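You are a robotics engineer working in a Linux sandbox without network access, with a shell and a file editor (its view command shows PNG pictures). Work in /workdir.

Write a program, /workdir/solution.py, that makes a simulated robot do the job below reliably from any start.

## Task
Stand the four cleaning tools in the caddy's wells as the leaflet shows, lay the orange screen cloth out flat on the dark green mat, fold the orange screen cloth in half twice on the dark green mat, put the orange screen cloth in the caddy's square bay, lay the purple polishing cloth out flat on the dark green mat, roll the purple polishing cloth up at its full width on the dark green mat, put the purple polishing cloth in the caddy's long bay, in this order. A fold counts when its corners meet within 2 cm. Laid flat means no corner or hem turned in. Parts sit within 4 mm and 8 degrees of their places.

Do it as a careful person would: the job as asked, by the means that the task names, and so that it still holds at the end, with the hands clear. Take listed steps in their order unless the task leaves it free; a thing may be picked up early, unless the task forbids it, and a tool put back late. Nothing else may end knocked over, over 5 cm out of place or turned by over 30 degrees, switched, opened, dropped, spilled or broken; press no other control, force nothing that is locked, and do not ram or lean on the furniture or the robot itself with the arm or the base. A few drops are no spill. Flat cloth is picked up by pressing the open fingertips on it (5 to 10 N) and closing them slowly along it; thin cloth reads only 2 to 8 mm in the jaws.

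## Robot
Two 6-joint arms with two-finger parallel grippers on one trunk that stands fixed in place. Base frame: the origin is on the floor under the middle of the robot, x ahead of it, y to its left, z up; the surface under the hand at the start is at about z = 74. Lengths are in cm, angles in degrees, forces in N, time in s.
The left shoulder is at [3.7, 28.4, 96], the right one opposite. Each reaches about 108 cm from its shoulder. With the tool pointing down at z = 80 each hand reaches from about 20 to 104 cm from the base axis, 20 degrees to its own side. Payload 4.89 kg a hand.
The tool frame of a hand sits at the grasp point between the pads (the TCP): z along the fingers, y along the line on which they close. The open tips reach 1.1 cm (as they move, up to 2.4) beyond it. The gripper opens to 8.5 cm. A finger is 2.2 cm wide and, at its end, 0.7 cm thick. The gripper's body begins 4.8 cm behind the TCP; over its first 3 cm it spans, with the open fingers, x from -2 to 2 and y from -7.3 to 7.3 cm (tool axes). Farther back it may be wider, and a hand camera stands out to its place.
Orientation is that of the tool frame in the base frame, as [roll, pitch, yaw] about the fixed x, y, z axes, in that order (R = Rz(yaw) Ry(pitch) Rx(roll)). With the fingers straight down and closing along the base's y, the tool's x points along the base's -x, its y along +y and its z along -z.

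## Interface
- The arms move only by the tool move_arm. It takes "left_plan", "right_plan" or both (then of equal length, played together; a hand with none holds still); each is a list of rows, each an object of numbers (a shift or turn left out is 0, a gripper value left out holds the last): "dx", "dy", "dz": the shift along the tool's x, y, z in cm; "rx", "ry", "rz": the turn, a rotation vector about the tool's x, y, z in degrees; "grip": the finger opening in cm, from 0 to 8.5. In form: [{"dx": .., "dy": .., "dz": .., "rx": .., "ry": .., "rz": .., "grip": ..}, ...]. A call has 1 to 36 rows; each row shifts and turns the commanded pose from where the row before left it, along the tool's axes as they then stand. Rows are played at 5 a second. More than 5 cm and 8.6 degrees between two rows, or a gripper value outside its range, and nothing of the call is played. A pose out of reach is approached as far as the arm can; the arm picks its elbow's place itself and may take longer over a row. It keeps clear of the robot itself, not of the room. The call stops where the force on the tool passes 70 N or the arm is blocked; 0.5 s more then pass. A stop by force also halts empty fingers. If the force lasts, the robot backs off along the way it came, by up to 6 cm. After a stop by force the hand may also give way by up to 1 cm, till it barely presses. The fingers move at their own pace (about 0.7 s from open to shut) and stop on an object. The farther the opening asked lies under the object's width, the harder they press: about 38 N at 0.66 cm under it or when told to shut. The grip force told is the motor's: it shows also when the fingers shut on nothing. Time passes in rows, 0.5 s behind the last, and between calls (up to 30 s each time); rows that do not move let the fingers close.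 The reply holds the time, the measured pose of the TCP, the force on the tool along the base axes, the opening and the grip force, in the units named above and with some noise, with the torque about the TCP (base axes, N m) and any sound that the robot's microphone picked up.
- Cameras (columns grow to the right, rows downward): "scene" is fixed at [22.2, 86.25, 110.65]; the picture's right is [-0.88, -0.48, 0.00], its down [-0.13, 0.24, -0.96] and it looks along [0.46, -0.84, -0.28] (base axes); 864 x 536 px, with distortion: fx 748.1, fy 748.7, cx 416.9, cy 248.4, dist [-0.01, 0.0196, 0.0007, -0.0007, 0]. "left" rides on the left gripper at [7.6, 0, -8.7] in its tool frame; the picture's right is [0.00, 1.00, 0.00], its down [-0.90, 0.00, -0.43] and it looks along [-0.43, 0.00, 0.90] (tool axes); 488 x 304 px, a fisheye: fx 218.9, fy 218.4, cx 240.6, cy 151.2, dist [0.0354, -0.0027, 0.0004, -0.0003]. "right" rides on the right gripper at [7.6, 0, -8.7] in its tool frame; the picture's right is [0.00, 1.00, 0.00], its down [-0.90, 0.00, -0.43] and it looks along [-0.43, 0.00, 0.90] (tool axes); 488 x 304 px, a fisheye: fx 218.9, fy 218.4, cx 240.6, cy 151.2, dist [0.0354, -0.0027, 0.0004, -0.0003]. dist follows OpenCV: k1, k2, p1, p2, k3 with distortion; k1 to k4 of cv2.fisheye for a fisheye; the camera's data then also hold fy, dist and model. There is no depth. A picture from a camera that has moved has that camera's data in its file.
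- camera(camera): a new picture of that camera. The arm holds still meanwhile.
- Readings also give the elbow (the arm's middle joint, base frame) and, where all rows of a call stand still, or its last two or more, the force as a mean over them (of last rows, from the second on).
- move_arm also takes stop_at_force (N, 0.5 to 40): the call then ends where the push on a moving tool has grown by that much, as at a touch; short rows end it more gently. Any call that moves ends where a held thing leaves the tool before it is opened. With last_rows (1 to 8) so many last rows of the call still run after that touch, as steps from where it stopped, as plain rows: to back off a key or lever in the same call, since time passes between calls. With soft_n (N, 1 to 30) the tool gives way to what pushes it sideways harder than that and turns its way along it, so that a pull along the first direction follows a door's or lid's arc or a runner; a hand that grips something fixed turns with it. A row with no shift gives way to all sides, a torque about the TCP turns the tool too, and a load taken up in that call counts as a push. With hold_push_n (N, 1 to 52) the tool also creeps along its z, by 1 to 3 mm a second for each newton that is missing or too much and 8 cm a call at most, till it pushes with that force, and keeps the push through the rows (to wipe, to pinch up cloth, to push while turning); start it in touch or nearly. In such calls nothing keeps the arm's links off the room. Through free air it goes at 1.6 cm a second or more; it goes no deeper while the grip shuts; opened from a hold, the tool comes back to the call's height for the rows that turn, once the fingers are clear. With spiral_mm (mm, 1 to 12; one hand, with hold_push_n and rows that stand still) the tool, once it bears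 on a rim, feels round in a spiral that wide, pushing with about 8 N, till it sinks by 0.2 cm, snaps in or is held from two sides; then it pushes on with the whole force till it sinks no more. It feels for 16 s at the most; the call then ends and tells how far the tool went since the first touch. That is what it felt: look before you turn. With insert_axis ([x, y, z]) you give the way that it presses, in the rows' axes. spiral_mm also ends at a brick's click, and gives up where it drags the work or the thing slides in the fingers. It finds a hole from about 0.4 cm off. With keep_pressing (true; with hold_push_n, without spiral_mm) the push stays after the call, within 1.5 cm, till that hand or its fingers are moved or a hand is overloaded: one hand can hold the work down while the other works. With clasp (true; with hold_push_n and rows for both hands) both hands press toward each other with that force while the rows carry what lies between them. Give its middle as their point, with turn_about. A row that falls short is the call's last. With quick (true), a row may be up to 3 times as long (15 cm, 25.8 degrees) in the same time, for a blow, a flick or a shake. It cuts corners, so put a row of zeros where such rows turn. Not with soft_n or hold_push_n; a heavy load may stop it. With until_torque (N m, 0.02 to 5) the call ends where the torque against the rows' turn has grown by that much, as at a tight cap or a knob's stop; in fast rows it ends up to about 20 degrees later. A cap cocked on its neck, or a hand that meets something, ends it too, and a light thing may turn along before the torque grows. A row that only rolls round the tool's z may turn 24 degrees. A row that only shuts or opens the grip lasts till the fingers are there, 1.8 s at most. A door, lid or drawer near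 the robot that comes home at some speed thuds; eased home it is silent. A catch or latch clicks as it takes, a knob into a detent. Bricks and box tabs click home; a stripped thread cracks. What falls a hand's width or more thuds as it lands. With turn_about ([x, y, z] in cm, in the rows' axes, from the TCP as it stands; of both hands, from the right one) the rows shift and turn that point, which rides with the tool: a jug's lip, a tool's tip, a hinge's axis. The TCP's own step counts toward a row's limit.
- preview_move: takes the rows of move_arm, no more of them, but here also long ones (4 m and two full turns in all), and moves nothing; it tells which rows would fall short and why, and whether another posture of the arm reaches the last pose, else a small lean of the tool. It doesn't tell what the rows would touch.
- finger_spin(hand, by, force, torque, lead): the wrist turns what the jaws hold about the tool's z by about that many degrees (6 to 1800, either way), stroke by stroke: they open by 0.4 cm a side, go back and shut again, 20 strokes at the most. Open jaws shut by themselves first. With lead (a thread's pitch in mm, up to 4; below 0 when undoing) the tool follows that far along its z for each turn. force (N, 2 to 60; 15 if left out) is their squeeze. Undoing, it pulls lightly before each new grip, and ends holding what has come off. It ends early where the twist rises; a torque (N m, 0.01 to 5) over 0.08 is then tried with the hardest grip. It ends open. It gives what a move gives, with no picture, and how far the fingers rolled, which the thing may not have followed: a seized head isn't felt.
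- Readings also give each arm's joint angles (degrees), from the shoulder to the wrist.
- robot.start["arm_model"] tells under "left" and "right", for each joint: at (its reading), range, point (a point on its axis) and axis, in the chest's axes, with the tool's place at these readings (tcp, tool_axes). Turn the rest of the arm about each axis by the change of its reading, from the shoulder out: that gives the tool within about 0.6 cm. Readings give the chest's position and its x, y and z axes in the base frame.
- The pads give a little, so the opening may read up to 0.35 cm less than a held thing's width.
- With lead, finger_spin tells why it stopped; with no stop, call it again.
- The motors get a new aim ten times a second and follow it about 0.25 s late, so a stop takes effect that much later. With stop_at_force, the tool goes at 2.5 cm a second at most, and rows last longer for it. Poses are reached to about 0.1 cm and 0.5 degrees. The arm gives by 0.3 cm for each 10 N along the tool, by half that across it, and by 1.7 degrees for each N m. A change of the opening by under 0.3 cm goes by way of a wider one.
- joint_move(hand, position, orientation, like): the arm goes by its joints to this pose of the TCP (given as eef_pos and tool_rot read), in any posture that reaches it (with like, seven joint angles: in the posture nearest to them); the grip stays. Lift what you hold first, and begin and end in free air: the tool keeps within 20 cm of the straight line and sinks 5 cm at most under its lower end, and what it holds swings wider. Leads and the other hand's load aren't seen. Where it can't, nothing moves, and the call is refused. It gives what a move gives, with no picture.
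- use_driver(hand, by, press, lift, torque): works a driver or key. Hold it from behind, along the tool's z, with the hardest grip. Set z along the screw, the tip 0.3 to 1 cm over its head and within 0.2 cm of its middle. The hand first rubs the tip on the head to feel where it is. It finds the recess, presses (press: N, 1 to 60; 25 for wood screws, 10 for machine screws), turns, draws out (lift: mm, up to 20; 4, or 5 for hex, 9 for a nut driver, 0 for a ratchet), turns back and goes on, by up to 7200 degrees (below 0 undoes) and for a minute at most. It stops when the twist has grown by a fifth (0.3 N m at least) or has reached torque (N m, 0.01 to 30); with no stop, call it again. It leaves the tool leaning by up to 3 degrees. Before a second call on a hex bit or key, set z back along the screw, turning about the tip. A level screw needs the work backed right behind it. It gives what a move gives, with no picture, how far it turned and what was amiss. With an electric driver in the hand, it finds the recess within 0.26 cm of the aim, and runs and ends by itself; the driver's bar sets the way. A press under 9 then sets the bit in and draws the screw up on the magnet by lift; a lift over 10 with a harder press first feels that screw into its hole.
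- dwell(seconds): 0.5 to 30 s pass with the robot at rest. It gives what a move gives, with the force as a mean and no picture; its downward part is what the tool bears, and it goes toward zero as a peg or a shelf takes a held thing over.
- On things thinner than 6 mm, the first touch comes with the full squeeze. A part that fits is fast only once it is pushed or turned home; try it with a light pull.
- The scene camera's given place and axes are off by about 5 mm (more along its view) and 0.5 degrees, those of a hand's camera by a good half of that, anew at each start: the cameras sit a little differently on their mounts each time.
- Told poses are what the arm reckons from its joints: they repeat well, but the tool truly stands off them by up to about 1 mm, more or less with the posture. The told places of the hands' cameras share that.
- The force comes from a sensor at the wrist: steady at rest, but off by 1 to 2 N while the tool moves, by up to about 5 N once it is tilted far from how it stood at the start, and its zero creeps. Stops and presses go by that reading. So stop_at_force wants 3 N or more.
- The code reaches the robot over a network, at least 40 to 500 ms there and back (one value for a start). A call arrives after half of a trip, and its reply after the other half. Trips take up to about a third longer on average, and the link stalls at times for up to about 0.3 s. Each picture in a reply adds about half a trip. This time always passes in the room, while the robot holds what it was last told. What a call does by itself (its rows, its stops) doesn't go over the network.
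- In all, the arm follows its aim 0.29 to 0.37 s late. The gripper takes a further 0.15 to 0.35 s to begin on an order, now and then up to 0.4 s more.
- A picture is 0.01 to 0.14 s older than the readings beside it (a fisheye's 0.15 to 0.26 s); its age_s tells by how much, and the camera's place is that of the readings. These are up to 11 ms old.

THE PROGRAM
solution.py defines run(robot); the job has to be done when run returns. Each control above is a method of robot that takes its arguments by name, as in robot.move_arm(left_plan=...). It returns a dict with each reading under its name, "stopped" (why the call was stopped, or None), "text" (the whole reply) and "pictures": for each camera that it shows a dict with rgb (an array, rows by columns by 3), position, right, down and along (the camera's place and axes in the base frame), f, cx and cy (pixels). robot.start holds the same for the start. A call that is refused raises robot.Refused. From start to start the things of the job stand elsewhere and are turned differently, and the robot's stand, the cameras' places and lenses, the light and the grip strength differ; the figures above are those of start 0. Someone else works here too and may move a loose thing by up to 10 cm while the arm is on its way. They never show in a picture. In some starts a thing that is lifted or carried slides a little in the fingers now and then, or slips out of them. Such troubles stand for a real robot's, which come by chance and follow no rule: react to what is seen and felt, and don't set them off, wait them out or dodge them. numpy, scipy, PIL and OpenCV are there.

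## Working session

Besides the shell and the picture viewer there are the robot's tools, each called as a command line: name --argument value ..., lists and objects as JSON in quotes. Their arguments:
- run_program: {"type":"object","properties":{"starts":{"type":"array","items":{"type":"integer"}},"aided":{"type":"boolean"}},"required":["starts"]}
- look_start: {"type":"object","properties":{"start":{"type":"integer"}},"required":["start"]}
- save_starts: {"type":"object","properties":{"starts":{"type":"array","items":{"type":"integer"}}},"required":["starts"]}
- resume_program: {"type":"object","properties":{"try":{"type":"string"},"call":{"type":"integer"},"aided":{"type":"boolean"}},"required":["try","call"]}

Start 0 reads:
clock: 0.0
left_eef_pos: [60.01, 19.19, 103.42]
left_tool_rot: [-180.0, 0.0, -180.0]
left_contact_force: [0.0, 0.0, 0.0]
left_ft_torque: [0.0, 0.0, 0.0]
left_grip_width: 8.5
left_grip_force: 0.0
left_joint angles: [9.7, 12.4, 0.0, 92.2, 104.7, 90.0, 9.7]
left_elbow: [14.9, 39.8, 137.49]
right_eef_pos: [53.18, -17.79, 103.71]
right_tool_rot: [-180.0, 0.0, 180.0]
right_contact_force: [0.0, 0.0, 0.0]
right_ft_torque: [0.0, 0.0, 0.0]
right_grip_width: 8.5
right_grip_force: 0.0
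right_joint angles: [12.5, 4.7, 0.0, 100.7, 105.5, 90.0, 12.5]
right_elbow: [9.3, -40.58, 138.39]
chest position: [0.01, 0.0, 96.02]
chest axes: [[1.0, -0.0002, 0.0], [0.0002, 1.0, 0.0], [0.0, 0.0, 1.0]]
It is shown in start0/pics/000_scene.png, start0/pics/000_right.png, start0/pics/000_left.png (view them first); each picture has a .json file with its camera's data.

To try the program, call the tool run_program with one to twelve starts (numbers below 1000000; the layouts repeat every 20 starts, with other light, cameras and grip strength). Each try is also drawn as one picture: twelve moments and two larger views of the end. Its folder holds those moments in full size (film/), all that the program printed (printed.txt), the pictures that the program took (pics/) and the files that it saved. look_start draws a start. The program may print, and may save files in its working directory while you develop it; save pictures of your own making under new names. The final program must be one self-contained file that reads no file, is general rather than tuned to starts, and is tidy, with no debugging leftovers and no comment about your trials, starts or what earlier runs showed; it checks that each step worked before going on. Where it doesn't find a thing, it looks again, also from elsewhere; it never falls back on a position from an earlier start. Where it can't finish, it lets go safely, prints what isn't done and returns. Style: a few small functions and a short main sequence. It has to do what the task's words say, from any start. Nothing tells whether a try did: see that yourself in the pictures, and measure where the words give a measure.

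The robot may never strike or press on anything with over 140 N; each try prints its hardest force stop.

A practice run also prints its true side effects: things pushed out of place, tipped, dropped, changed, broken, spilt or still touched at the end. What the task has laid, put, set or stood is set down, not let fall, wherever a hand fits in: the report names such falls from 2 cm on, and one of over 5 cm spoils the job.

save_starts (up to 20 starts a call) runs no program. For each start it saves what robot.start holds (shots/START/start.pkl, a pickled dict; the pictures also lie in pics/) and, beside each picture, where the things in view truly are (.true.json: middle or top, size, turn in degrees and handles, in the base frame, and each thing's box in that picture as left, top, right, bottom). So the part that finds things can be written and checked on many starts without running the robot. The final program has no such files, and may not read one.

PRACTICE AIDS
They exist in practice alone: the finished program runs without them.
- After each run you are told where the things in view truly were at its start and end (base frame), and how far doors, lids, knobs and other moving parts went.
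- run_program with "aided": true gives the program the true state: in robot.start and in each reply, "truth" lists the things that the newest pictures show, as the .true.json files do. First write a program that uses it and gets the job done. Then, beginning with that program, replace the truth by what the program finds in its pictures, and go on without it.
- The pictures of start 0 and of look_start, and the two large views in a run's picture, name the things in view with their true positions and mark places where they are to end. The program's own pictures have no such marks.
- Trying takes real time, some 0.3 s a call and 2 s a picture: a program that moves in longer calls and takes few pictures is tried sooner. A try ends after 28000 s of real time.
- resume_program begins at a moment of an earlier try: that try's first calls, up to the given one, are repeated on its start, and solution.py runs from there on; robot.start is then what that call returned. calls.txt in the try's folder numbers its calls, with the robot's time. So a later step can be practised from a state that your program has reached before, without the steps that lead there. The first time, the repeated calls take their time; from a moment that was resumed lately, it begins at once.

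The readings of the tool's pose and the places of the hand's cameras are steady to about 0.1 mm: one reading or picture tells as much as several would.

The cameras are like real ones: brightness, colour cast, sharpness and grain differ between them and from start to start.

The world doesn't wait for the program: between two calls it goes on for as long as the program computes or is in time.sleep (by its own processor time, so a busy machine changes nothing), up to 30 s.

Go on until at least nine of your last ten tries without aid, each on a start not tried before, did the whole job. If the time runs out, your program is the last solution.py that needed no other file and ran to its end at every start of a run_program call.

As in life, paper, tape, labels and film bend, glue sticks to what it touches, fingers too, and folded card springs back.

```bash
cd /workdir; ls -laR . | head -50; cat start0/pics/*.json; nproc; free -g; python3 -c "import cv2,scipy,numpy;print(cv2.__version__,scipy.__version__,numpy.__version__)"; pip list 2>/dev/null
```

```text
.:
total 16
drwxr-xr-x  4 agent agent 4096 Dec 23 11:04 .
drwxr-xr-x 22 root  root  4096 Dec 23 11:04 ..
drwxr-xr-x  2 agent agent 4096 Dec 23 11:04 pics
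drwxr-xr-x  3 agent agent 4096 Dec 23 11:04 start0

./pics:
total 8
drwxr-xr-x 2 agent agent 4096 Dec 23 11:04 .
drwxr-xr-x 4 agent agent 4096 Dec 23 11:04 ..

./start0:
total 12
drwxr-xr-x 3 agent agent 4096 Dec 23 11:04 .
drwxr-xr-x 4 agent agent 4096 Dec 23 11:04 ..
drwxr-xr-x 2 agent agent 4096 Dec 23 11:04 pics

./start0/pics:
total 1016
drwxr-xr-x 2 agent agent   4096 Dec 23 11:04 .
drwxr-xr-x 3 agent agent   4096 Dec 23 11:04 ..
-rw-r--r-- 1 agent agent    271 Jan  1  1970 000_left.json
-rw-r--r-- 1 agent agent 206049 Jan  1  1970 000_left.png
-rw-r--r-- 1 agent agent    271 Jan  1  1970 000_right.json
-rw-r--r-- 1 agent agent 216210 Jan  1  1970 000_right.png
-rw-r--r-- 1 agent agent    272 Jan  1  1970 000_scene.json
-rw-r--r-- 1 agent agent 592798 Jan  1  1970 000_scene.png
{"position": [52.36, 19.12, 112.05], "right": [-0.0002, 1.0, -0.0019], "down": [0.9022, 0.001, 0.4314], "along": [0.4314, -0.0015, -0.9022], "f": 218.9, "cx": 240.6, "cy": 151.2, "fy": 218.4, "dist": [0.0354, -0.0027, 0.0004, -0.0003], "model": "fisheye", "age_s": 0.194}{"position": [45.58, -17.81, 112.4], "right": [0.0006, 1.0, -0.0015], "down": [0.9022, 0.0002, 0.4313], "along": [0.4313, -0.0015, -0.9022], "f": 218.9, "cx": 240.6, "cy": 151.2, "fy": 218.4, "dist": [0.0354, -0.0027, 0.0004, -0.0003], "model": "fisheye", "age_s": 0.231}{"position": [22.2, 86.25, 110.65], "right": [-0.8759, -0.4825, 0.0], "down": [-0.1333, 0.2421, -0.961], "along": [0.4637, -0.8418, -0.2764], "f": 748.1, "cx": 416.9, "cy": 248.4, "fy": 748.7, "dist": [-0.01, 0.0196, 0.0007, -0.0007, 0], "model": "radial", "age_s": 0.033}2
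               total        used        free      shared  buff/cache   available
Mem:               3           0           3           0           0           3
Swap:              0           0           0
4.12.0 1.16.1 2.3.5
```

View /workdir/start0/pics/000_scene.png

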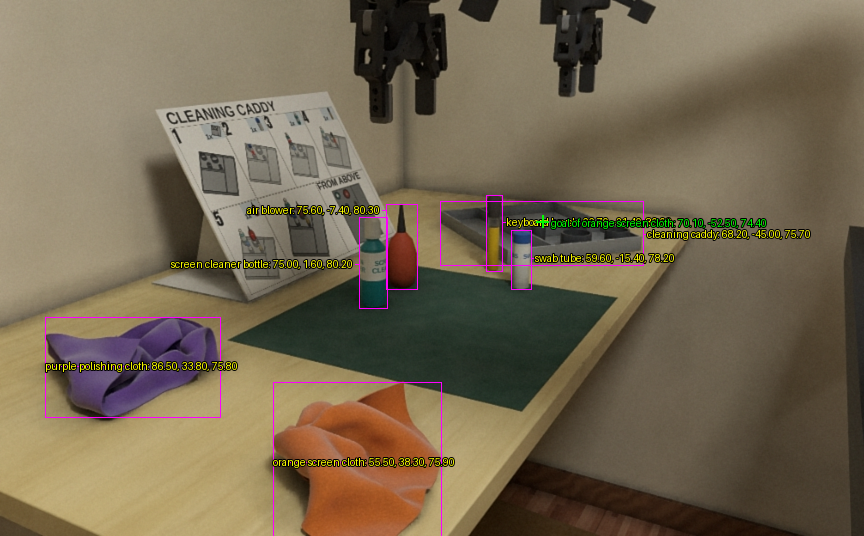

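View /workdir/start0/pics/000_right.png

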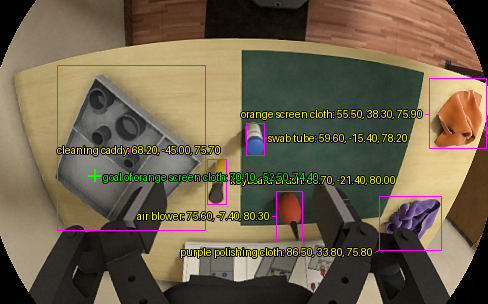

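View /workdir/start0/pics/000_left.png

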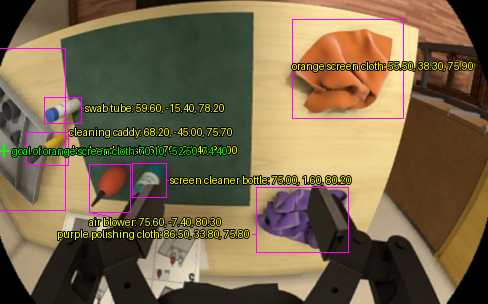

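save_starts --starts '[0,1,2,3,4,5,6,7,8,9,10,11,12,13,14,15,16,17,18,19]'

```text
shots/0: start.pkl, pics/000_scene.true.json, pics/000_right.true.json, pics/000_left.true.json
shots/1: start.pkl, pics/000_scene.true.json, pics/000_right.true.json, pics/000_left.true.json
shots/2: start.pkl, pics/000_scene.true.json, pics/000_right.true.json, pics/000_left.true.json
shots/3: start.pkl, pics/000_scene.true.json, pics/000_right.true.json, pics/000_left.true.json
shots/4: start.pkl, pics/000_scene.true.json, pics/000_right.true.json, pics/000_left.true.json
shots/5: start.pkl, pics/000_scene.true.json, pics/000_right.true.json, pics/000_left.true.json
shots/6: start.pkl, pics/000_scene.true.json, pics/000_right.true.json, pics/000_left.true.json
shots/7: start.pkl, pics/000_scene.true.json, pics/000_right.true.json, pics/000_left.true.json
shots/8: start.pkl, pics/000_scene.true.json, pics/000_right.true.json, pics/000_left.true.json
shots/9: start.pkl, pics/000_scene.true.json, pics/000_right.true.json, pics/000_left.true.json
shots/10: start.pkl, pics/000_scene.true.json, pics/000_right.true.json, pics/000_left.true.json
shots/11: start.pkl, pics/000_scene.true.json, pics/000_right.true.json, pics/000_left.true.json
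shots/12: start.pkl, pics/000_scene.true.json, pics/000_right.true.json, pics/000_left.true.json
shots/13: start.pkl, pics/000_scene.true.json, pics/000_right.true.json, pics/000_left.true.json
shots/14: start.pkl, pics/000_scene.true.json, pics/000_right.true.json, pics/000_left.true.json
shots/15: start.pkl, pics/000_scene.true.json, pics/000_right.true.json, pics/000_left.true.json
shots/16: start.pkl, pics/000_scene.true.json, pics/000_right.true.json, pics/000_left.true.json
shots/17: start.pkl, pics/000_scene.true.json, pics/000_right.true.json, pics/000_left.true.json
shots/18: start.pkl, pics/000_scene.true.json, pics/000_right.true.json, pics/000_left.true.json
shots/19: start.pkl, pics/000_scene.true.json, pics/000_right.true.json, pics/000_left.true.json
```

```bash
cd /workdir; mkdir -p v; python3 -c "
import cv2,numpy as np
for k in range(0,20,6):
    ims=[cv2.imread(f'shots/{i%20}/pics/000_scene.png') for i in range(k,k+6)]
    for i,im in enumerate(ims): cv2.putText(im,str((k+i)%20),(10,30),0,1,(0,0,255),2)
    cv2.imwrite(f'v/sc{k}.png',np.vstack([np.hstack(ims[j:j+2]) for j in (0,2,4)]))
"
```

```text
(no output)
```

View /workdir/v/sc0.png

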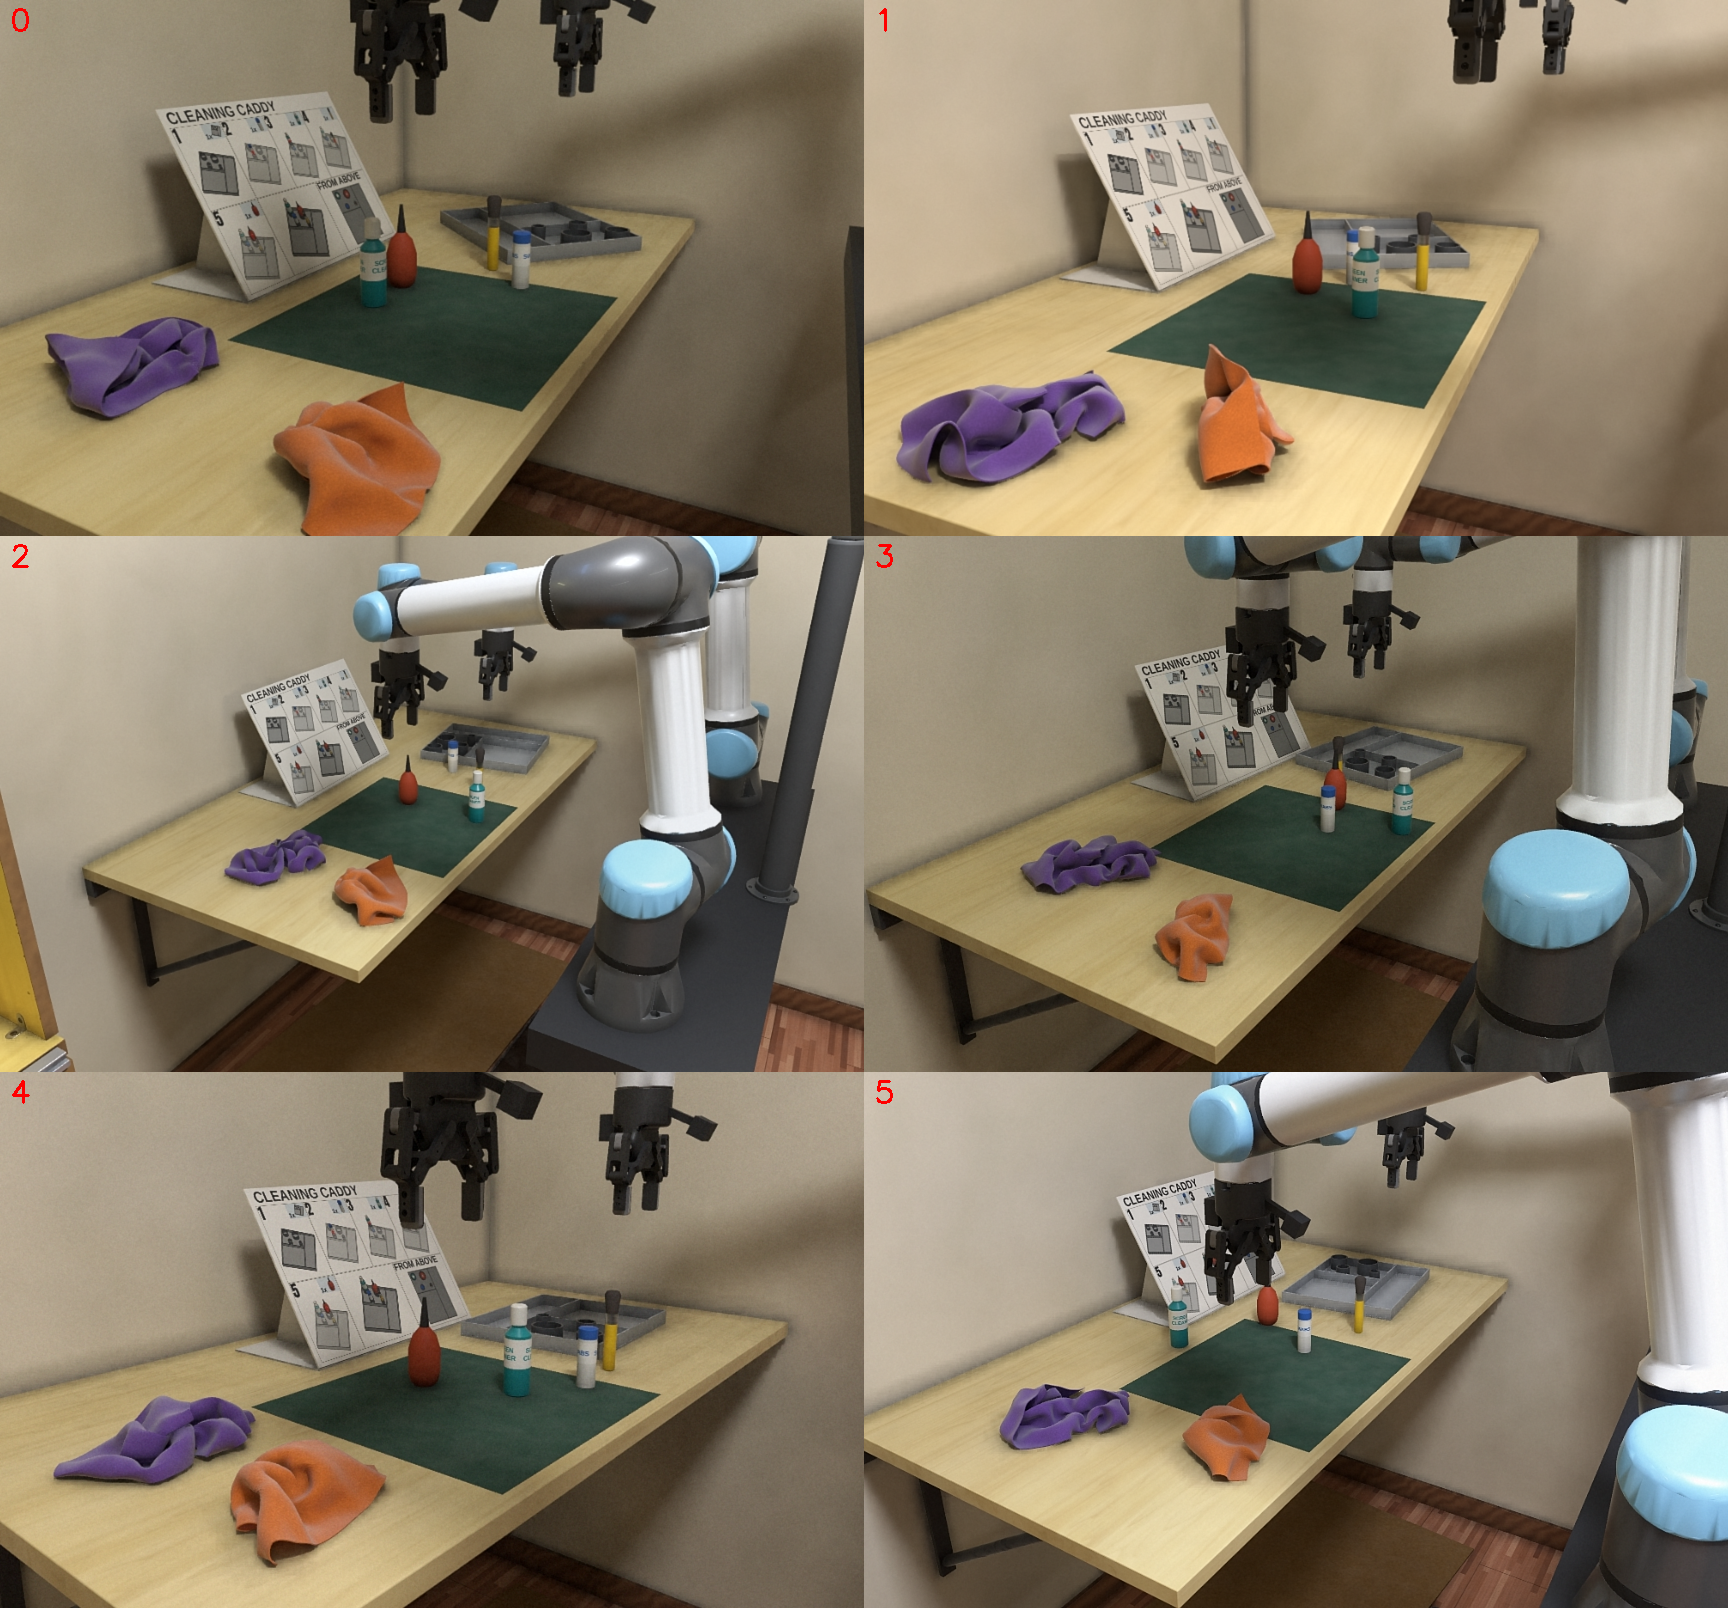

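View /workdir/v/sc6.png

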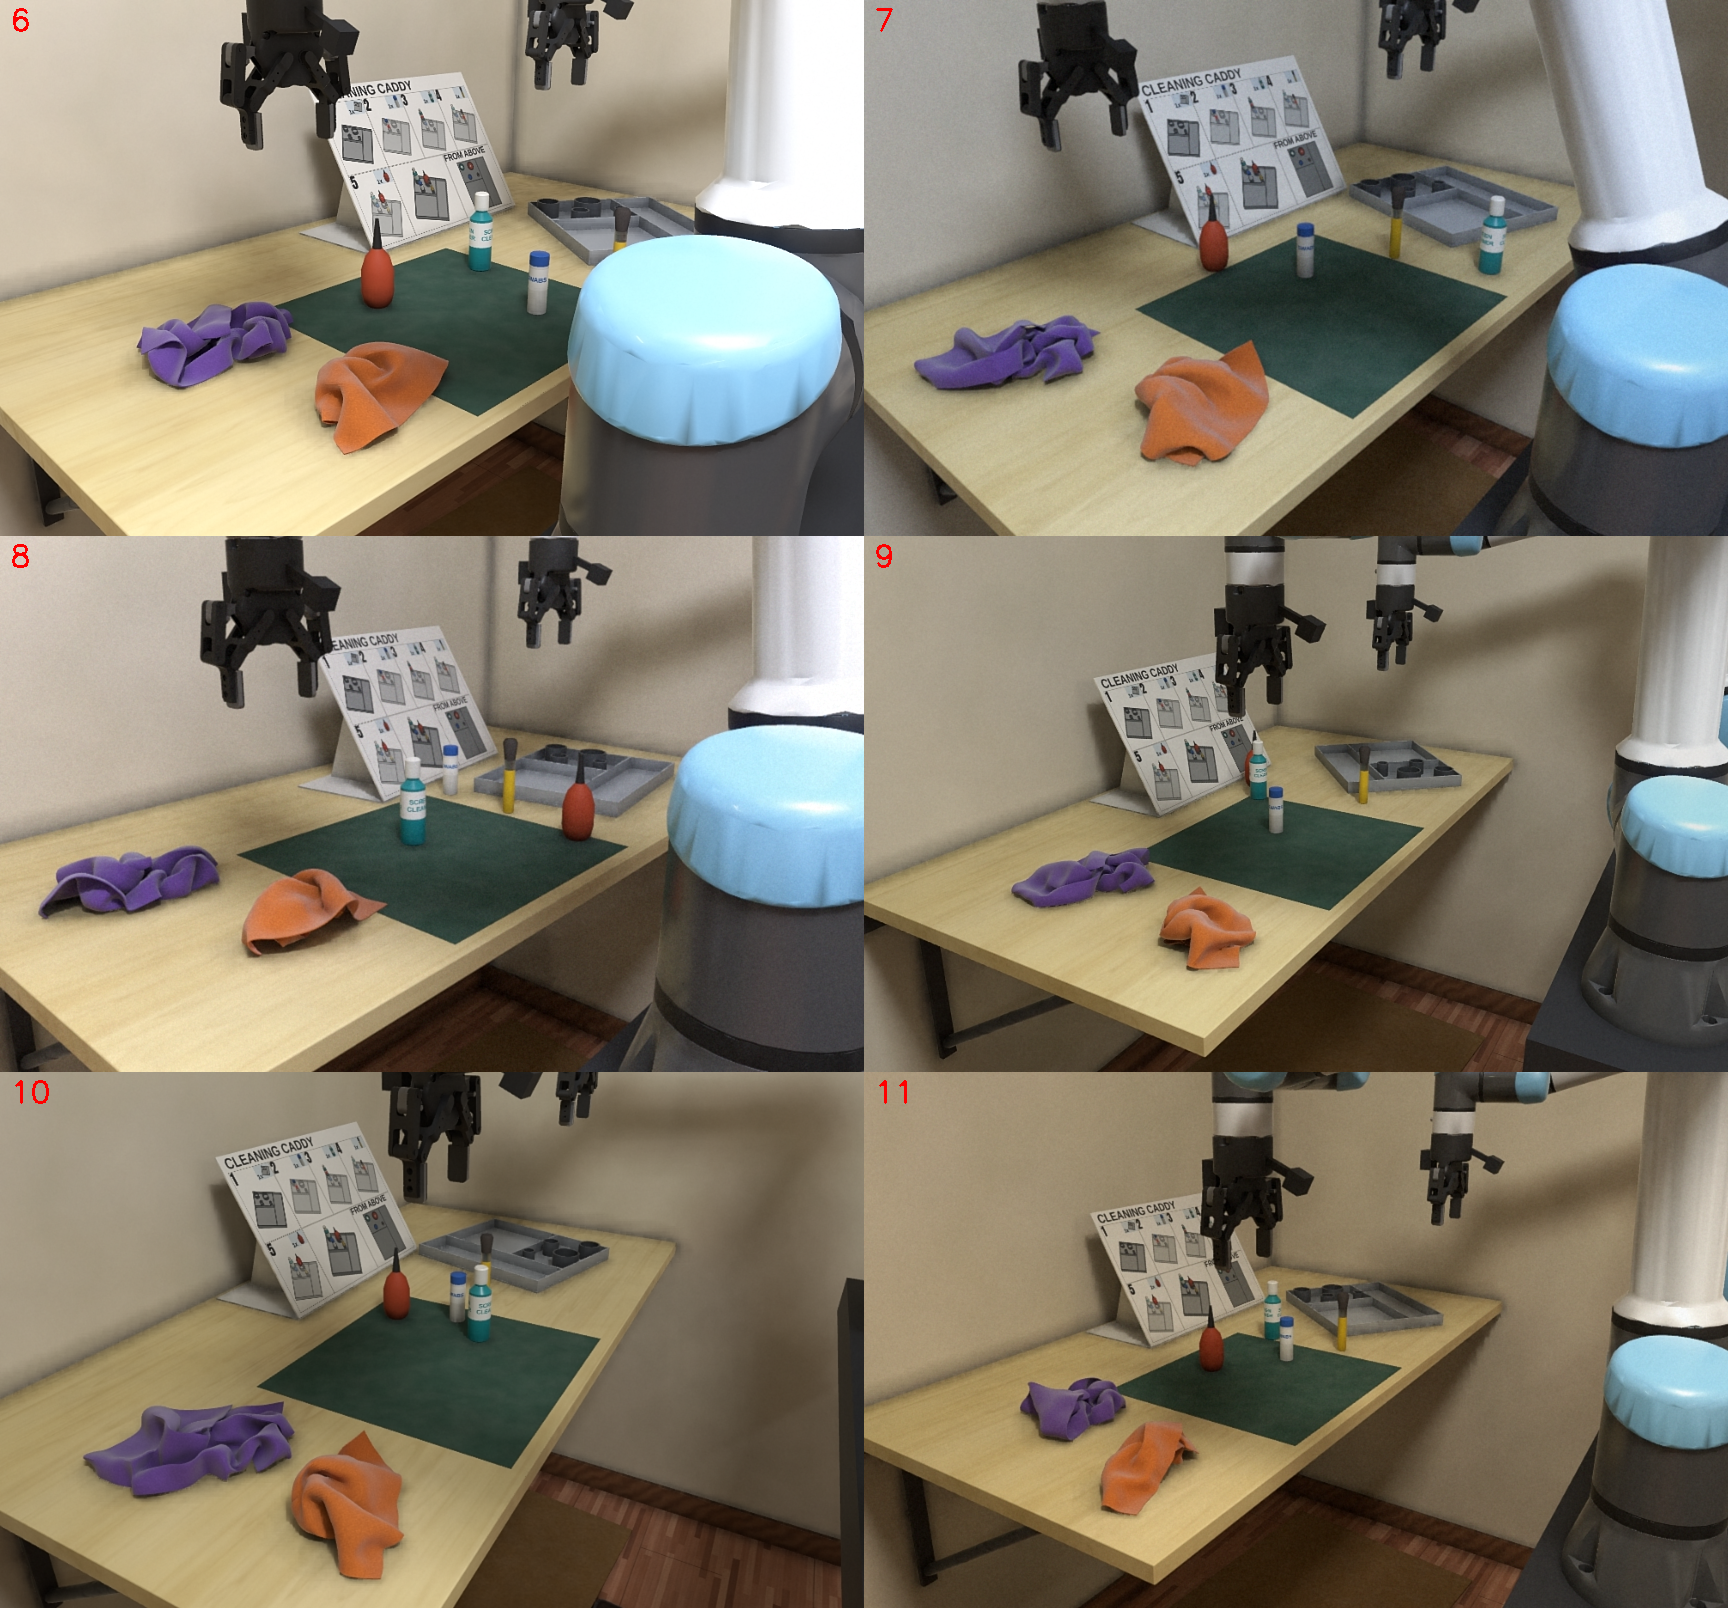

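```bash
cd /workdir; cat > tr.py <<'E'
import json,pickle
def truth(s):
    T={}
    for c in ('scene','left','right'):
        for t in json.load(open(f'shots/{s}/pics/000_{c}.true.json'))['things']:
            T[t['name']]=t
    return T
if __name__=='__main__':
  for s in range(20):
    T=truth(s); d=pickle.load(open(f'shots/{s}/start.pkl','rb'))
    print('==',s,d['left_eef_pos'],d['right_eef_pos'],d['pictures']['scene']['position'])
    o=[]
    for n,t in T.items():
        o.append(f"{n.split()[-1] if 'cloth' not in n else n.split()[0]} {t.get('centre',t.get('top'))} {t.get('size','')} {t.get('yaw','') if n.split()[-1] in ('caddy','mat','bay') else ''}{t.get('lies_open','')}".replace(', ',','))
    print('; '.join(o))
E
python3 tr.py
```

```text
== 0 [60.01, 19.19, 103.42] [53.18, -17.79, 103.71] [ 22.2   86.25 110.65]
caddy [68.2,-45.0,75.7] [26.2,31.0,3.4] 48.0; tube [59.6,-15.4,78.2] [2.7,2.7,8.5] ; bottle [75.0,1.6,80.2] [3.6,3.6,12.4] ; brush [66.7,-21.4,80.0] [2.4,2.4,12.1] ; blower [75.6,-7.4,80.3] [4.6,4.6,12.6] ; orange [55.5,38.3,75.9]  0.31; mat [64.8,2.0,74.0] [37.6,38.0] -90.0; bay [70.1,-52.5,74.4] [17.2,17.6] 48.0; purple [86.5,33.8,75.8]  0.28
== 1 [52.3, 20.19, 107.13] [49.34, -26.72, 107.62] [ 40.59  89.99 107.49]
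caddy [79.8,-43.9,75.7] [26.2,31.0,3.4] 26.0; tube [76.2,-18.6,78.2] [2.7,2.7,8.5] ; bottle [69.8,-4.2,80.2] [3.6,3.6,12.4] ; brush [65.6,-19.6,80.0] [2.4,2.4,12.1] ; blower [81.3,-11.4,80.3] [4.6,4.6,12.6] ; orange [68.9,36.1,76.7]  0.15; mat [74.8,2.0,74.0] [37.6,38.0] -90.0; bay [78.9,-51.5,74.4] [17.2,17.6] 26.0; purple [89.1,42.1,75.8]  0.31; bay [87.7,-40.1,74.4] [8.1,30.4] 26.0
== 2 [59.61, 17.25, 105.26] [59.68, -27.58, 100.8] [-11.9  134.21 152.46]
caddy [73.5,-53.9,75.7] [26.2,31.0,3.4] -83.0; tube [74.9,-35.2,78.2] [2.7,2.7,8.5] ; bottle [56.1,-11.0,80.2] [3.6,3.6,12.4] ; brush [62.3,-25.3,80.0] [2.4,2.4,12.1] ; blower [75.1,-11.6,80.3] [4.6,4.6,12.6] ; orange [60.1,30.3,75.9]  0.31; mat [69.8,-3.0,74.0] [37.6,38.0] -90.0; bay [66.7,-50.6,74.4] [17.2,17.6] -83.0; purple [82.9,28.0,75.7]  0.32; bay [74.6,-62.6,74.4] [8.1,30.4] -83.0
== 3 [53.62, 16.08, 103.02] [58.58, -29.21, 100.66] [ -4.65 104.03 131.94]
caddy [65.0,-50.5,75.7] [26.2,31.0,3.4] -11.0; tube [56.2,-8.7,78.2] [2.7,2.7,8.5] ; bottle [44.2,-15.2,80.2] [3.6,3.6,12.4] ; brush [63.8,-26.7,80.0] [2.4,2.4,12.1] ; blower [60.2,-18.9,80.3] [4.6,4.6,12.6] ; orange [53.6,33.8,76.2]  0.2; mat [59.8,-3.0,74.0] [37.6,38.0] -90.0; bay [59.7,-56.0,74.4] [17.2,17.6] -11.0; purple [81.8,25.9,75.8]  0.34; bay [73.6,-52.1,74.4] [8.1,30.4] -11.0; leaflet [93.7,-28.0,87.3] [42.0,19.3,26.5] 
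== 4 [57.26, 17.24, 100.94] [56.57, -24.7, 99.22] [ 13.28  73.39 107.43]
caddy [78.3,-47.0,75.7] [26.2,31.0,3.4] 3.0; tube [59.9,-19.0,78.2] [2.7,2.7,8.5] ; bottle [65.7,-10.1,80.2] [3.6,3.6,12.4] ; brush [60.9,-28.4,80.0] [2.4,2.4,12.1] ; blower [78.0,-5.3,80.3] [4.6,4.6,12.6] ; orange [64.0,30.2,76.1]  0.26; mat [69.8,-3.0,74.0] [37.6,38.0] -90.0; bay [74.5,-53.6,74.4] [17.2,17.6] 3.0; purple [85.0,31.0,75.8]  0.29; bay [87.1,-46.5,74.4] [8.1,30.4] 3.0
== 5 [63.01, 26.45, 100.68] [65.83, -32.91, 105.0] [  7.24 105.93 135.64]
caddy [81.5,-47.1,75.7] [26.2,31.0,3.4] -174.0; tube [74.7,-9.8,78.2] [2.7,2.7,8.5] ; bottle [97.3,1.0,80.2] [3.6,3.6,12.4] ; brush [69.9,-23.9,80.0] [2.4,2.4,12.1] ; blower [88.6,-18.0,80.3] [4.6,4.6,12.6] ; orange [67.9,26.1,76.0]  0.26; mat [74.8,2.0,74.0] [37.6,38.0] -90.0; bay [85.0,-40.3,74.4] [17.2,17.6] -174.0; purple [94.8,34.0,75.7]  0.34; bay [72.8,-48.1,74.4] [8.1,30.4] -174.0
== 6 [56.51, 27.68, 101.5] [53.2, -17.65, 104.21] [ -6.63  75.   114.94]
caddy [56.6,-46.6,75.7] [26.2,31.0,3.4] -126.0; tube [46.9,-5.4,78.2] [2.7,2.7,8.5] ; bottle [63.6,-13.6,80.2] [3.6,3.6,12.4] ; brush [43.9,-21.9,80.0] [2.4,2.4,12.1] ; blower [64.3,8.2,80.3] [4.6,4.6,12.6] ; orange [45.6,26.4,76.1]  0.23; mat [54.8,2.0,74.0] [37.6,38.0] -90.0; bay [53.9,-39.5,74.4] [17.2,17.6] -126.0; purple [68.0,31.7,75.9]  0.28; bay [51.5,-53.7,74.4] [8.1,30.4] -126.0; leaflet [90.3,-26.1,87.3] [42.0,19.3,26.5] 
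== 7 [70.95, 38.13, 101.7] [55.34, -8.91, 105.22] [ -1.63  84.56 123.01]
caddy [61.0,-35.4,75.7] [26.2,31.0,3.4] -109.0; tube [62.9,6.6,78.2] [2.7,2.7,8.5] ; bottle [41.5,-13.8,80.2] [3.6,3.6,12.4] ; brush [55.9,-8.4,80.0] [2.4,2.4,12.1] ; blower [75.5,14.3,80.3] [4.6,4.6,12.6] ; orange [50.4,41.8,76.0]  0.3; mat [54.8,12.0,74.0] [37.6,38.0] -90.0; bay [56.4,-29.3,74.4] [17.2,17.6] -109.0; purple [74.0,49.7,75.8]  0.29; bay [58.2,-43.7,74.4] [8.1,30.4] -109.0; leaflet [92.2,-10.0,87.3] [42.0,19.3,26.5] 
== 8 [58.51, 34.51, 99.61] [60.86, -21.95, 101.27] [ -4.68  81.71 111.52]
caddy [62.7,-36.7,75.7] [26.2,31.0,3.4] -172.0; tube [76.2,-16.3,78.2] [2.7,2.7,8.5] ; bottle [64.4,6.5,80.2] [3.6,3.6,12.4] ; brush [62.3,-14.1,80.0] [2.4,2.4,12.1] ; blower [47.6,-10.6,80.3] [4.6,4.6,12.6] ; orange [55.4,34.0,76.3]  0.22; mat [59.8,7.0,74.0] [37.6,38.0] -90.0; bay [66.0,-29.8,74.4] [17.2,17.6] -172.0; purple [78.5,41.3,75.8]  0.31; bay [54.0,-37.9,74.4] [8.1,30.4] -172.0; leaflet [93.1,-23.1,87.3] [42.0,19.3,26.5] 
== 9 [57.9, 38.8, 105.85] [63.56, -19.88, 102.86] [  4.52 120.15 126.18]
caddy [72.6,-38.5,75.7] [26.2,31.0,3.4] 42.0; tube [73.7,8.4,78.2] [2.7,2.7,8.5] ; bottle [87.1,-6.2,80.2] [3.6,3.6,12.4] ; brush [66.5,-14.4,80.0] [2.4,2.4,12.1] ; blower [92.3,-12.8,80.3] [4.6,4.6,12.6] ; orange [62.6,47.3,76.0]  0.27; mat [69.8,12.0,74.0] [37.6,38.0] -90.0; bay [73.7,-46.1,74.4] [17.2,17.6] 42.0; purple [86.8,42.4,75.7]  0.29; bay [79.1,-32.6,74.4] [8.1,30.4] 42.0
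== 10 [58.96, 19.35, 107.86] [61.87, -35.23, 107.0] [ 28.69  78.4  124.01]
caddy [77.5,-52.0,75.7] [26.2,31.0,3.4] 75.0; tube [74.0,-17.6,78.2] [2.7,2.7,8.5] ; bottle [67.9,-13.0,80.2] [3.6,3.6,12.4] ; brush [74.0,-29.0,80.0] [2.4,2.4,12.1] ; blower [83.9,-13.8,80.3] [4.6,4.6,12.6] ; orange [63.6,32.0,76.2]  0.24; mat [69.8,-3.0,74.0] [37.6,38.0] -90.0; bay [82.6,-57.7,74.4] [17.2,17.6] 75.0; purple [84.3,31.5,75.6]  0.36; bay [79.8,-43.6,74.4] [8.1,30.4] 75.0
== 11 [57.77, 35.59, 104.61] [51.85, -21.45, 102.33] [  3.48 112.68 125.8 ]
caddy [78.9,-41.0,75.7] [26.2,31.0,3.4] -127.0; tube [76.4,-4.2,78.2] [2.7,2.7,8.5] ; bottle [85.9,-13.7,80.2] [3.6,3.6,12.4] ; brush [69.8,-14.8,80.0] [2.4,2.4,12.1] ; blower [85.3,8.1,80.3] [4.6,4.6,12.6] ; orange [68.4,44.4,76.4]  0.19; mat [74.8,7.0,74.0] [37.6,38.0] -90.0; bay [76.3,-33.9,74.4] [17.2,17.6] -127.0; purple [91.3,37.1,76.0]  0.22; bay [73.6,-48.1,74.4] [8.1,30.4] -127.0
== 12 [72.01, 32.85, 100.84] [53.66, -32.74, 98.75] [ 10.61 107.29 128.99]
caddy [73.7,-50.7,75.7] [26.2,31.0,3.4] -88.0; tube [69.5,-10.3,78.2] [2.7,2.7,8.5] ; bottle [77.1,-12.3,80.2] [3.6,3.6,12.4] ; brush [69.8,-25.5,80.0] [2.4,2.4,12.1] ; blower [80.7,1.3,80.3] [4.6,4.6,12.6] ; orange [64.7,32.8,76.2]  0.22; mat [69.8,-3.0,74.0] [37.6,38.0] -90.0; bay [67.1,-46.7,74.4] [17.2,17.6] -88.0; purple [88.7,28.8,75.6]  0.33; bay [74.0,-59.4,74.4] [8.1,30.4] -88.0
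== 13 [56.31, 31.41, 102.07] [62.33, -21.66, 99.11] [-14.72  93.58 141.89]
caddy [70.4,-39.9,75.7] [26.2,31.0,3.4] 13.0; tube [55.9,-5.5,78.2] [2.7,2.7,8.5] ; bottle [84.0,-12.9,80.2] [3.6,3.6,12.4] ; brush [61.2,-18.4,80.0] [2.4,2.4,12.1] ; blower [75.2,-10.1,80.3] [4.6,4.6,12.6] ; orange [61.7,40.3,76.2]  0.19; mat [69.8,7.0,74.0] [37.6,38.0] -90.0; bay [67.7,-47.1,74.4] [17.2,17.6] 13.0; purple [86.2,35.0,75.9]  0.29; bay [78.9,-38.0,74.4] [8.1,30.4] 13.0
== 14 [63.2, 16.14, 99.78] [56.62, -29.44, 98.11] [ 10.14 111.14 123.05]
caddy [67.0,-48.9,75.7] [26.2,31.0,3.4] -104.0; tube [68.1,-14.6,78.2] [2.7,2.7,8.5] ; bottle [67.0,-21.9,80.2] [3.6,3.6,12.4] ; brush [62.9,-28.6,80.0] [2.4,2.4,12.1] ; blower [76.1,-8.4,80.3] [4.6,4.6,12.6] ; orange [55.5,25.9,76.1]  0.19; mat [64.8,-3.0,74.0] [37.6,38.0] -90.0; bay [61.8,-43.3,74.4] [17.2,17.6] -104.0; purple [83.0,26.4,75.9]  0.32; bay [64.9,-57.4,74.4] [8.1,30.4] -104.0; leaflet [98.4,-33.0,87.3] [42.0,19.3,26.5] 
== 15 [51.21, 22.79, 101.37] [52.94, -34.47, 99.32] [-17.97  92.05 134.04]
caddy [67.0,-50.6,75.7] [26.2,31.0,3.4] -172.0; tube [62.5,-15.5,78.2] [2.7,2.7,8.5] ; bottle [84.8,-18.5,80.2] [3.6,3.6,12.4] ; brush [68.2,-24.7,80.0] [2.4,2.4,12.1] ; blower [60.3,-8.5,80.3] [4.6,4.6,12.6] ; orange [57.6,31.8,76.0]  0.24; mat [64.8,-3.0,74.0] [37.6,38.0] -90.0; bay [70.4,-43.7,74.4] [17.2,17.6] -172.0; purple [78.8,24.2,76.0]  0.24; bay [58.4,-51.8,74.4] [8.1,30.4] -172.0
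== 16 [59.49, 17.42, 108.22] [65.05, -33.38, 104.9] [ 11.56  73.44 132.57]
caddy [59.9,-47.3,75.7] [26.2,31.0,3.4] 106.0; tube [42.9,-24.0,78.2] [2.7,2.7,8.5] ; bottle [64.7,-21.9,80.2] [3.6,3.6,12.4] ; brush [49.5,-24.3,80.0] [2.4,2.4,12.1] ; blower [72.2,-22.7,80.3] [4.6,4.6,12.6] ; orange [49.4,30.2,76.3]  0.17; mat [54.8,-3.0,74.0] [37.6,38.0] -90.0; bay [67.2,-49.6,74.4] [17.2,17.6] 106.0; purple [71.6,26.2,75.6]  0.33; bay [57.4,-39.0,74.4] [8.1,30.4] 106.0; leaflet [90.3,-23.9,87.3] [42.0,19.3,26.5] 
== 17 [55.29, 9.27, 108.58] [61.43, -30.84, 101.88] [  1.51  58.38 126.03]
caddy [67.1,-54.0,75.7] [26.2,31.0,3.4] 70.0; tube [58.7,-22.0,78.2] [2.7,2.7,8.5] ; bottle [68.3,-31.5,80.2] [3.6,3.6,12.4] ; brush [54.5,-30.5,80.0] [2.4,2.4,12.1] ; blower [66.3,-9.0,80.3] [4.6,4.6,12.6] ; orange [58.8,24.4,76.2]  0.27; mat [64.8,-8.0,74.0] [37.6,38.0] -90.0; bay [71.7,-60.1,74.4] [17.2,17.6] 70.0; purple [84.6,20.8,75.5]  0.39; bay [70.2,-45.8,74.4] [8.1,30.4] 70.0; leaflet [98.3,-35.9,87.3] [42.0,19.3,26.5] 
== 18 [53.78, 32.38, 107.97] [57.54, -24.05, 98.11] [-15.85  87.69 140.78]
caddy [72.4,-34.1,75.7] [26.2,31.0,3.4] -95.0; tube [77.5,-6.0,78.2] [2.7,2.7,8.5] ; bottle [65.3,-13.0,80.2] [3.6,3.6,12.4] ; brush [70.7,-16.0,80.0] [2.4,2.4,12.1] ; blower [92.1,-14.9,80.3] [4.6,4.6,12.6] ; orange [67.4,43.4,76.1]  0.33; mat [74.8,7.0,74.0] [37.6,38.0] -90.0; bay [66.4,-29.3,74.4] [17.2,17.6] -95.0; purple [90.8,45.7,75.9]  0.3; bay [71.6,-42.8,74.4] [8.1,30.4] -95.0
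== 19 [64.33, 6.8, 98.51] [64.68, -41.91, 98.54] [ -1.92  67.44 115.88]
caddy [57.8,-54.0,75.7] [26.2,31.0,3.4] -96.0; tube [48.2,-25.7,78.2] [2.7,2.7,8.5] ; bottle [58.2,-27.6,80.2] [3.6,3.6,12.4] ; brush [44.9,-32.9,80.0] [2.4,2.4,12.1] ; blower [54.3,-17.7,80.3] [4.6,4.6,12.6] ; orange [48.7,27.3,76.0]  0.3; mat [54.8,-8.0,74.0] [37.6,38.0] -90.0; bay [51.9,-49.1,74.4] [17.2,17.6] -96.0; purple [71.9,22.6,75.7]  0.34; bay [56.8,-62.7,74.4] [8.1,30.4] -96.0; leaflet [86.5,-19.0,87.3] [42.0,19.3,26.5] 
```

```bash
cd /workdir; mkdir -p src; cat > src/base0.py <<'E'
import numpy as np, cv2, pickle, time
from scipy.spatial.transform import Rotation as Rot, Slerp
def down(yaw=0, tilt=0, roll=0):
    """fingers down; yaw about base z; tilt>0 leans the fingers forward (away from camera side)"""
    return Rot.from_euler('z',yaw,degrees=True)*Rot.from_euler('y',180-tilt,degrees=True)*Rot.from_euler('x',roll,degrees=True)
class Bot:
    def __init__(s,robot):
        s.r=robot; s.last=robot.start
    def pos(s,h): return np.array(s.last[h+'_eef_pos'],float)
    def rot(s,h): return Rot.from_euler('xyz',s.last[h+'_tool_rot'],degrees=True)
    def go(s,left=None,right=None,speed=20,**kw):
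        T={h:t for h,t in (('left',left),('right',right)) if t is not None}
        n=1;P={}
        for h,(p,R,g) in T.items():
            p0,R0=s.pos(h),s.rot(h)
            p=p0 if p is None else np.array(p,float); R=R0 if R is None else R
            P[h]=(p0,R0,p,R,g)
            n=max(n,int(np.ceil(np.linalg.norm(p-p0)/(speed/5))),int(np.ceil(np.degrees((R0.inv()*R).magnitude())/8)))
        plans={}
        for h,(p0,R0,p,R,g) in P.items():
            rv=(R0.inv()*R).as_rotvec()/n; rows=[]
            for i in range(n):
                d=(R0*Rot.from_rotvec(rv*i)).inv().apply((p-p0)/n)
                row=dict(zip(('dx','dy','dz','rx','ry','rz'),map(float,[*d,*np.degrees(rv)])))
                if g is not None: row['grip']=g
                rows.append(row)
            plans[h+'_plan']=rows
        for i in range(0,n,36):
            s.last=s.r.move_arm(**{k:v[i:i+36] for k,v in plans.items()},**kw)
            if s.last['stopped']: print('STOP',s.last['stopped']); break
        return s.last
    def pic(s,c):
        r=s.r.camera(camera=c); s.truth=r.get('truth'); return r
E
cat src/base0.py > solution.py; cat >> solution.py <<'E'
def run(robot):
    b=Bot(robot)
    t=time.time()
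    r=b.go(right=([72,-25,100],down(0,75),None),left=([52,38,92],down(0,-20),None))
    print(r['text'],r.keys(),r['pictures'].keys(),time.time()-t)
    r=b.pic('right'); print(r['text'],r.keys(),r['truth'],time.time()-t)
    b.pic('left')
    L=[t for t in b.pic('right')['truth'] if 'leaflet' in t['name']]
    c=np.array(L[0]['centre']) if L else np.array([98,-20,87])
    for dy in (-10,10):
        b.go(right=(c+[-14,dy,9],down(0,40),None)); b.pic('right')
    b.go(right=([72,-45,90],down(0,-25),None)); r=b.pic('right'); print(r['truth'])
    b.go(right=([62,-42,85],down(0,-25),None)); r=b.pic('right'); print(r['truth'])
    # orange cloth
    b.go(left=([55.5,38.3,82],down(),5))
    r=b.go(left=([55.5,38.3,74],down(),5),stop_at_force=6); print(r['text'],time.time()-t)
    r=robot.move_arm(left_plan=[{'grip':g} for g in np.linspace(5,0,10)]+[{}]*3,hold_push_n=7); b.last=r; print(r['text'],time.time()-t)
    r=b.go(left=([55.5,28.3,108],down(),None)); print(r['text'],time.time()-t)
    print(b.pic('scene')['truth']); b.pic('left')
E
```

```text
(no output)
```

run_program --starts '[0]' --aided true

```text
start 0: the program ran to its end; ended at 27 s after 18 calls; force stops 0; side effects: screen cloth is still touched; picture: runs/002_start0/film.png
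truly, at the start (base frame, cm): cleaning caddy middle [68.2, -45.0, 75.7], turned 48.0 degrees; swab tube middle [59.6, -15.4, 78.2], turned -163.0 degrees; screen cleaner bottle middle [75.0, 1.6, 80.2], turned -169.0 degrees; keyboard brush middle [66.7, -21.4, 80.0], turned -119.0 degrees; air blower middle [75.6, -7.4, 80.3], turned 142.0 degrees; orange screen cloth middle [55.5, 38.3, 75.9], its own corners [[58.2, 39.1, 74.1], [61.3, 30.7, 74.1], [55.3, 28.0, 77.8], [46.9, 48.0, 74.2]], 31% lying open; dark green mat top [64.8, 2.0, 74.0], turned -90.0 degrees; caddy's square bay top [70.1, -52.5, 74.4], turned 48.0 degrees; purple polishing cloth middle [86.5, 33.8, 75.8], its own corners [[82.1, 31.4, 74.1], [86.7, 22.9, 74.1], [93.9, 29.3, 74.3], [84.5, 34.3, 78.7]], 28% lying open
truly, at the end (base frame, cm): cleaning caddy middle [68.2, -45.0, 75.7], turned 48.0 degrees; swab tube middle [59.6, -15.4, 78.2], turned -163.0 degrees; screen cleaner bottle middle [75.0, 1.6, 80.2], turned -169.0 degrees; keyboard brush middle [66.7, -21.4, 80.0], turned -119.0 degrees; air blower middle [75.6, -7.4, 80.3], turned 142.0 degrees; orange screen cloth middle [56.4, 28.2, 103.7], its own corners [[57.7, 28.1, 103.4], [60.0, 21.8, 102.0], [55.9, 25.1, 96.2], [52.6, 31.9, 93.5]], 15% lying open; dark green mat top [64.8, 2.0, 74.0], turned -90.0 degrees; caddy's square bay top [70.1, -52.5, 74.4], turned 48.0 degrees; purple polishing cloth middle [86.5, 33.8, 75.8], its own corners [[82.1, 31.4, 74.1], [86.7, 22.9, 74.1], [93.9, 29.3, 74.3], [84.5, 34.3, 78.7]], 28% lying open
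ue: [0.12, 0.43, -0.03]
right_grip_width: 8.5
right_grip_force: 0.1
right_joint angles: [-11.6, 32.3, 0.0, 89.8, 97.3, 95.1, -10.6]
right_elbow: [28.38, -45.89, 131.9]
left joints allow a turn about the tool's z of: [160.0, -180.0]
chest position: [-0.0, -0.01, 96.02]
chest axes: [[1.0, 0.0, 0.0001], [0.0, 1.0, 0.0001], [-0.0001, -0.0001, 1.0]] 31.531782627105713
clock: 26.1
left_eef_pos: [55.57, 28.26, 107.74]
left_tool_rot: [179.9, -0.4, 179.9]
left_contact_force: [-0.2, 0.4, 0.2]
left_ft_torque: [-0.07, -0.01, -0.02]
left_grip_width: 0.8
left_grip_force: 32.1
left_joint angles: [0.4, 1.6, 0.0, 98.0, 99.2, 90.1, 0.3]
left_elbow: [7.09, 41.3, 138.47]
right_eef_pos: [62.02, -42.08, 85.01]
right_tool_rot: [-179.8, -25.3, 180.0]
right_contact_force: [2.6, -1.2, -2.4]
right_ft_torque: [0.17, 0.43, -0.07]
right_grip_width: 8.5
right_grip_force: 0.1
right_joint angles: [-11.6, 32.3, 0.0, 89.8, 97.3, 95.2, -10.6]
right_elbow: [28.38, -45.89, 131.9]
left joints allow a turn about the tool's z of: [170.0, -170.0]
chest position: [0.01, 0.0, 96.02]
chest axes: [[1.0, 0.0, 0.0], [0.0, 1.0, 0.0], [0.0, 0.0, 1.0]] 40.30492877960205
[{'name': 'cleaning caddy', 'centre': [68.2, -45.0, 75.7], 'size': [26.2, 31.0, 3.4], 'yaw': 48.0, 'tilt': 0, 'foot_top_z': [74.0, 77.4]}, {'name': 'swab tube', 'centre': [59.6, -15.4, 78.2], 'size': [2.7, 2.7, 8.5], 'yaw': -163.0, 'tilt': 0, 'foot_top_z': [74.0, 82.5]}, {'name': 'screen cleaner bottle', 'centre': [75.0, 1.6, 80.2], 'size': [3.6, 3.6, 12.4], 'yaw': -169.0, 'tilt': 0, 'foot_top_z': [74.0, 86.4]}, {'name': 'keyboard brush', 'centre': [66.7, -21.4, 80.0], 'size': [2.4, 2.4, 12.1], 'yaw': -119.0, 'tilt': 0, 'foot_top_z': [74.0, 86.1]}, {'name': 'air blower', 'centre': [75.6, -7.4, 80.3], 'size': [4.6, 4.6, 12.6], 'yaw': 142.0, 'tilt': 0, 'foot_top_z':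 [74.0, 86.6]}, {'name': 'orange screen cloth', 'centre': [56.4, 28.2, 103.7], 'corners': [[62.0, 28.7, 104.0], [56.0, 34.0, 97.0], [49.6, 26.3, 100.0], [60.0, 21.8, 101.9]], 'top_z': 108.1, 'own_corners': [[57.7, 28.1, 103.4], [60.0, 21.8, 101.9], [55.9, 25.2, 96.2], [52.8, 31.8, 93.5]], 'lies_open': 0.15}, {'name': 'dark green mat', 'top': [64.8, 2.0, 74.0], 'size': [37.6, 38.0], 'yaw': -90.0}, {'name': 'purple polishing cloth', 'centre': [86.5, 33.8, 75.8], 'corners': [[97.1, 36.1, 74.7], [80.6, 43.2, 75.9], [79.8, 27.7, 74.3], [86.7, 22.9, 74.1]], 'top_z': 79.1, 'own_corners': [[82.1, 31.4, 74.1], [86.7, 22.9, 74.1], [93.9, 29.3, 74.3], [84.5, 34.3, 78.7]], 'lies_open': 0.28}]
```

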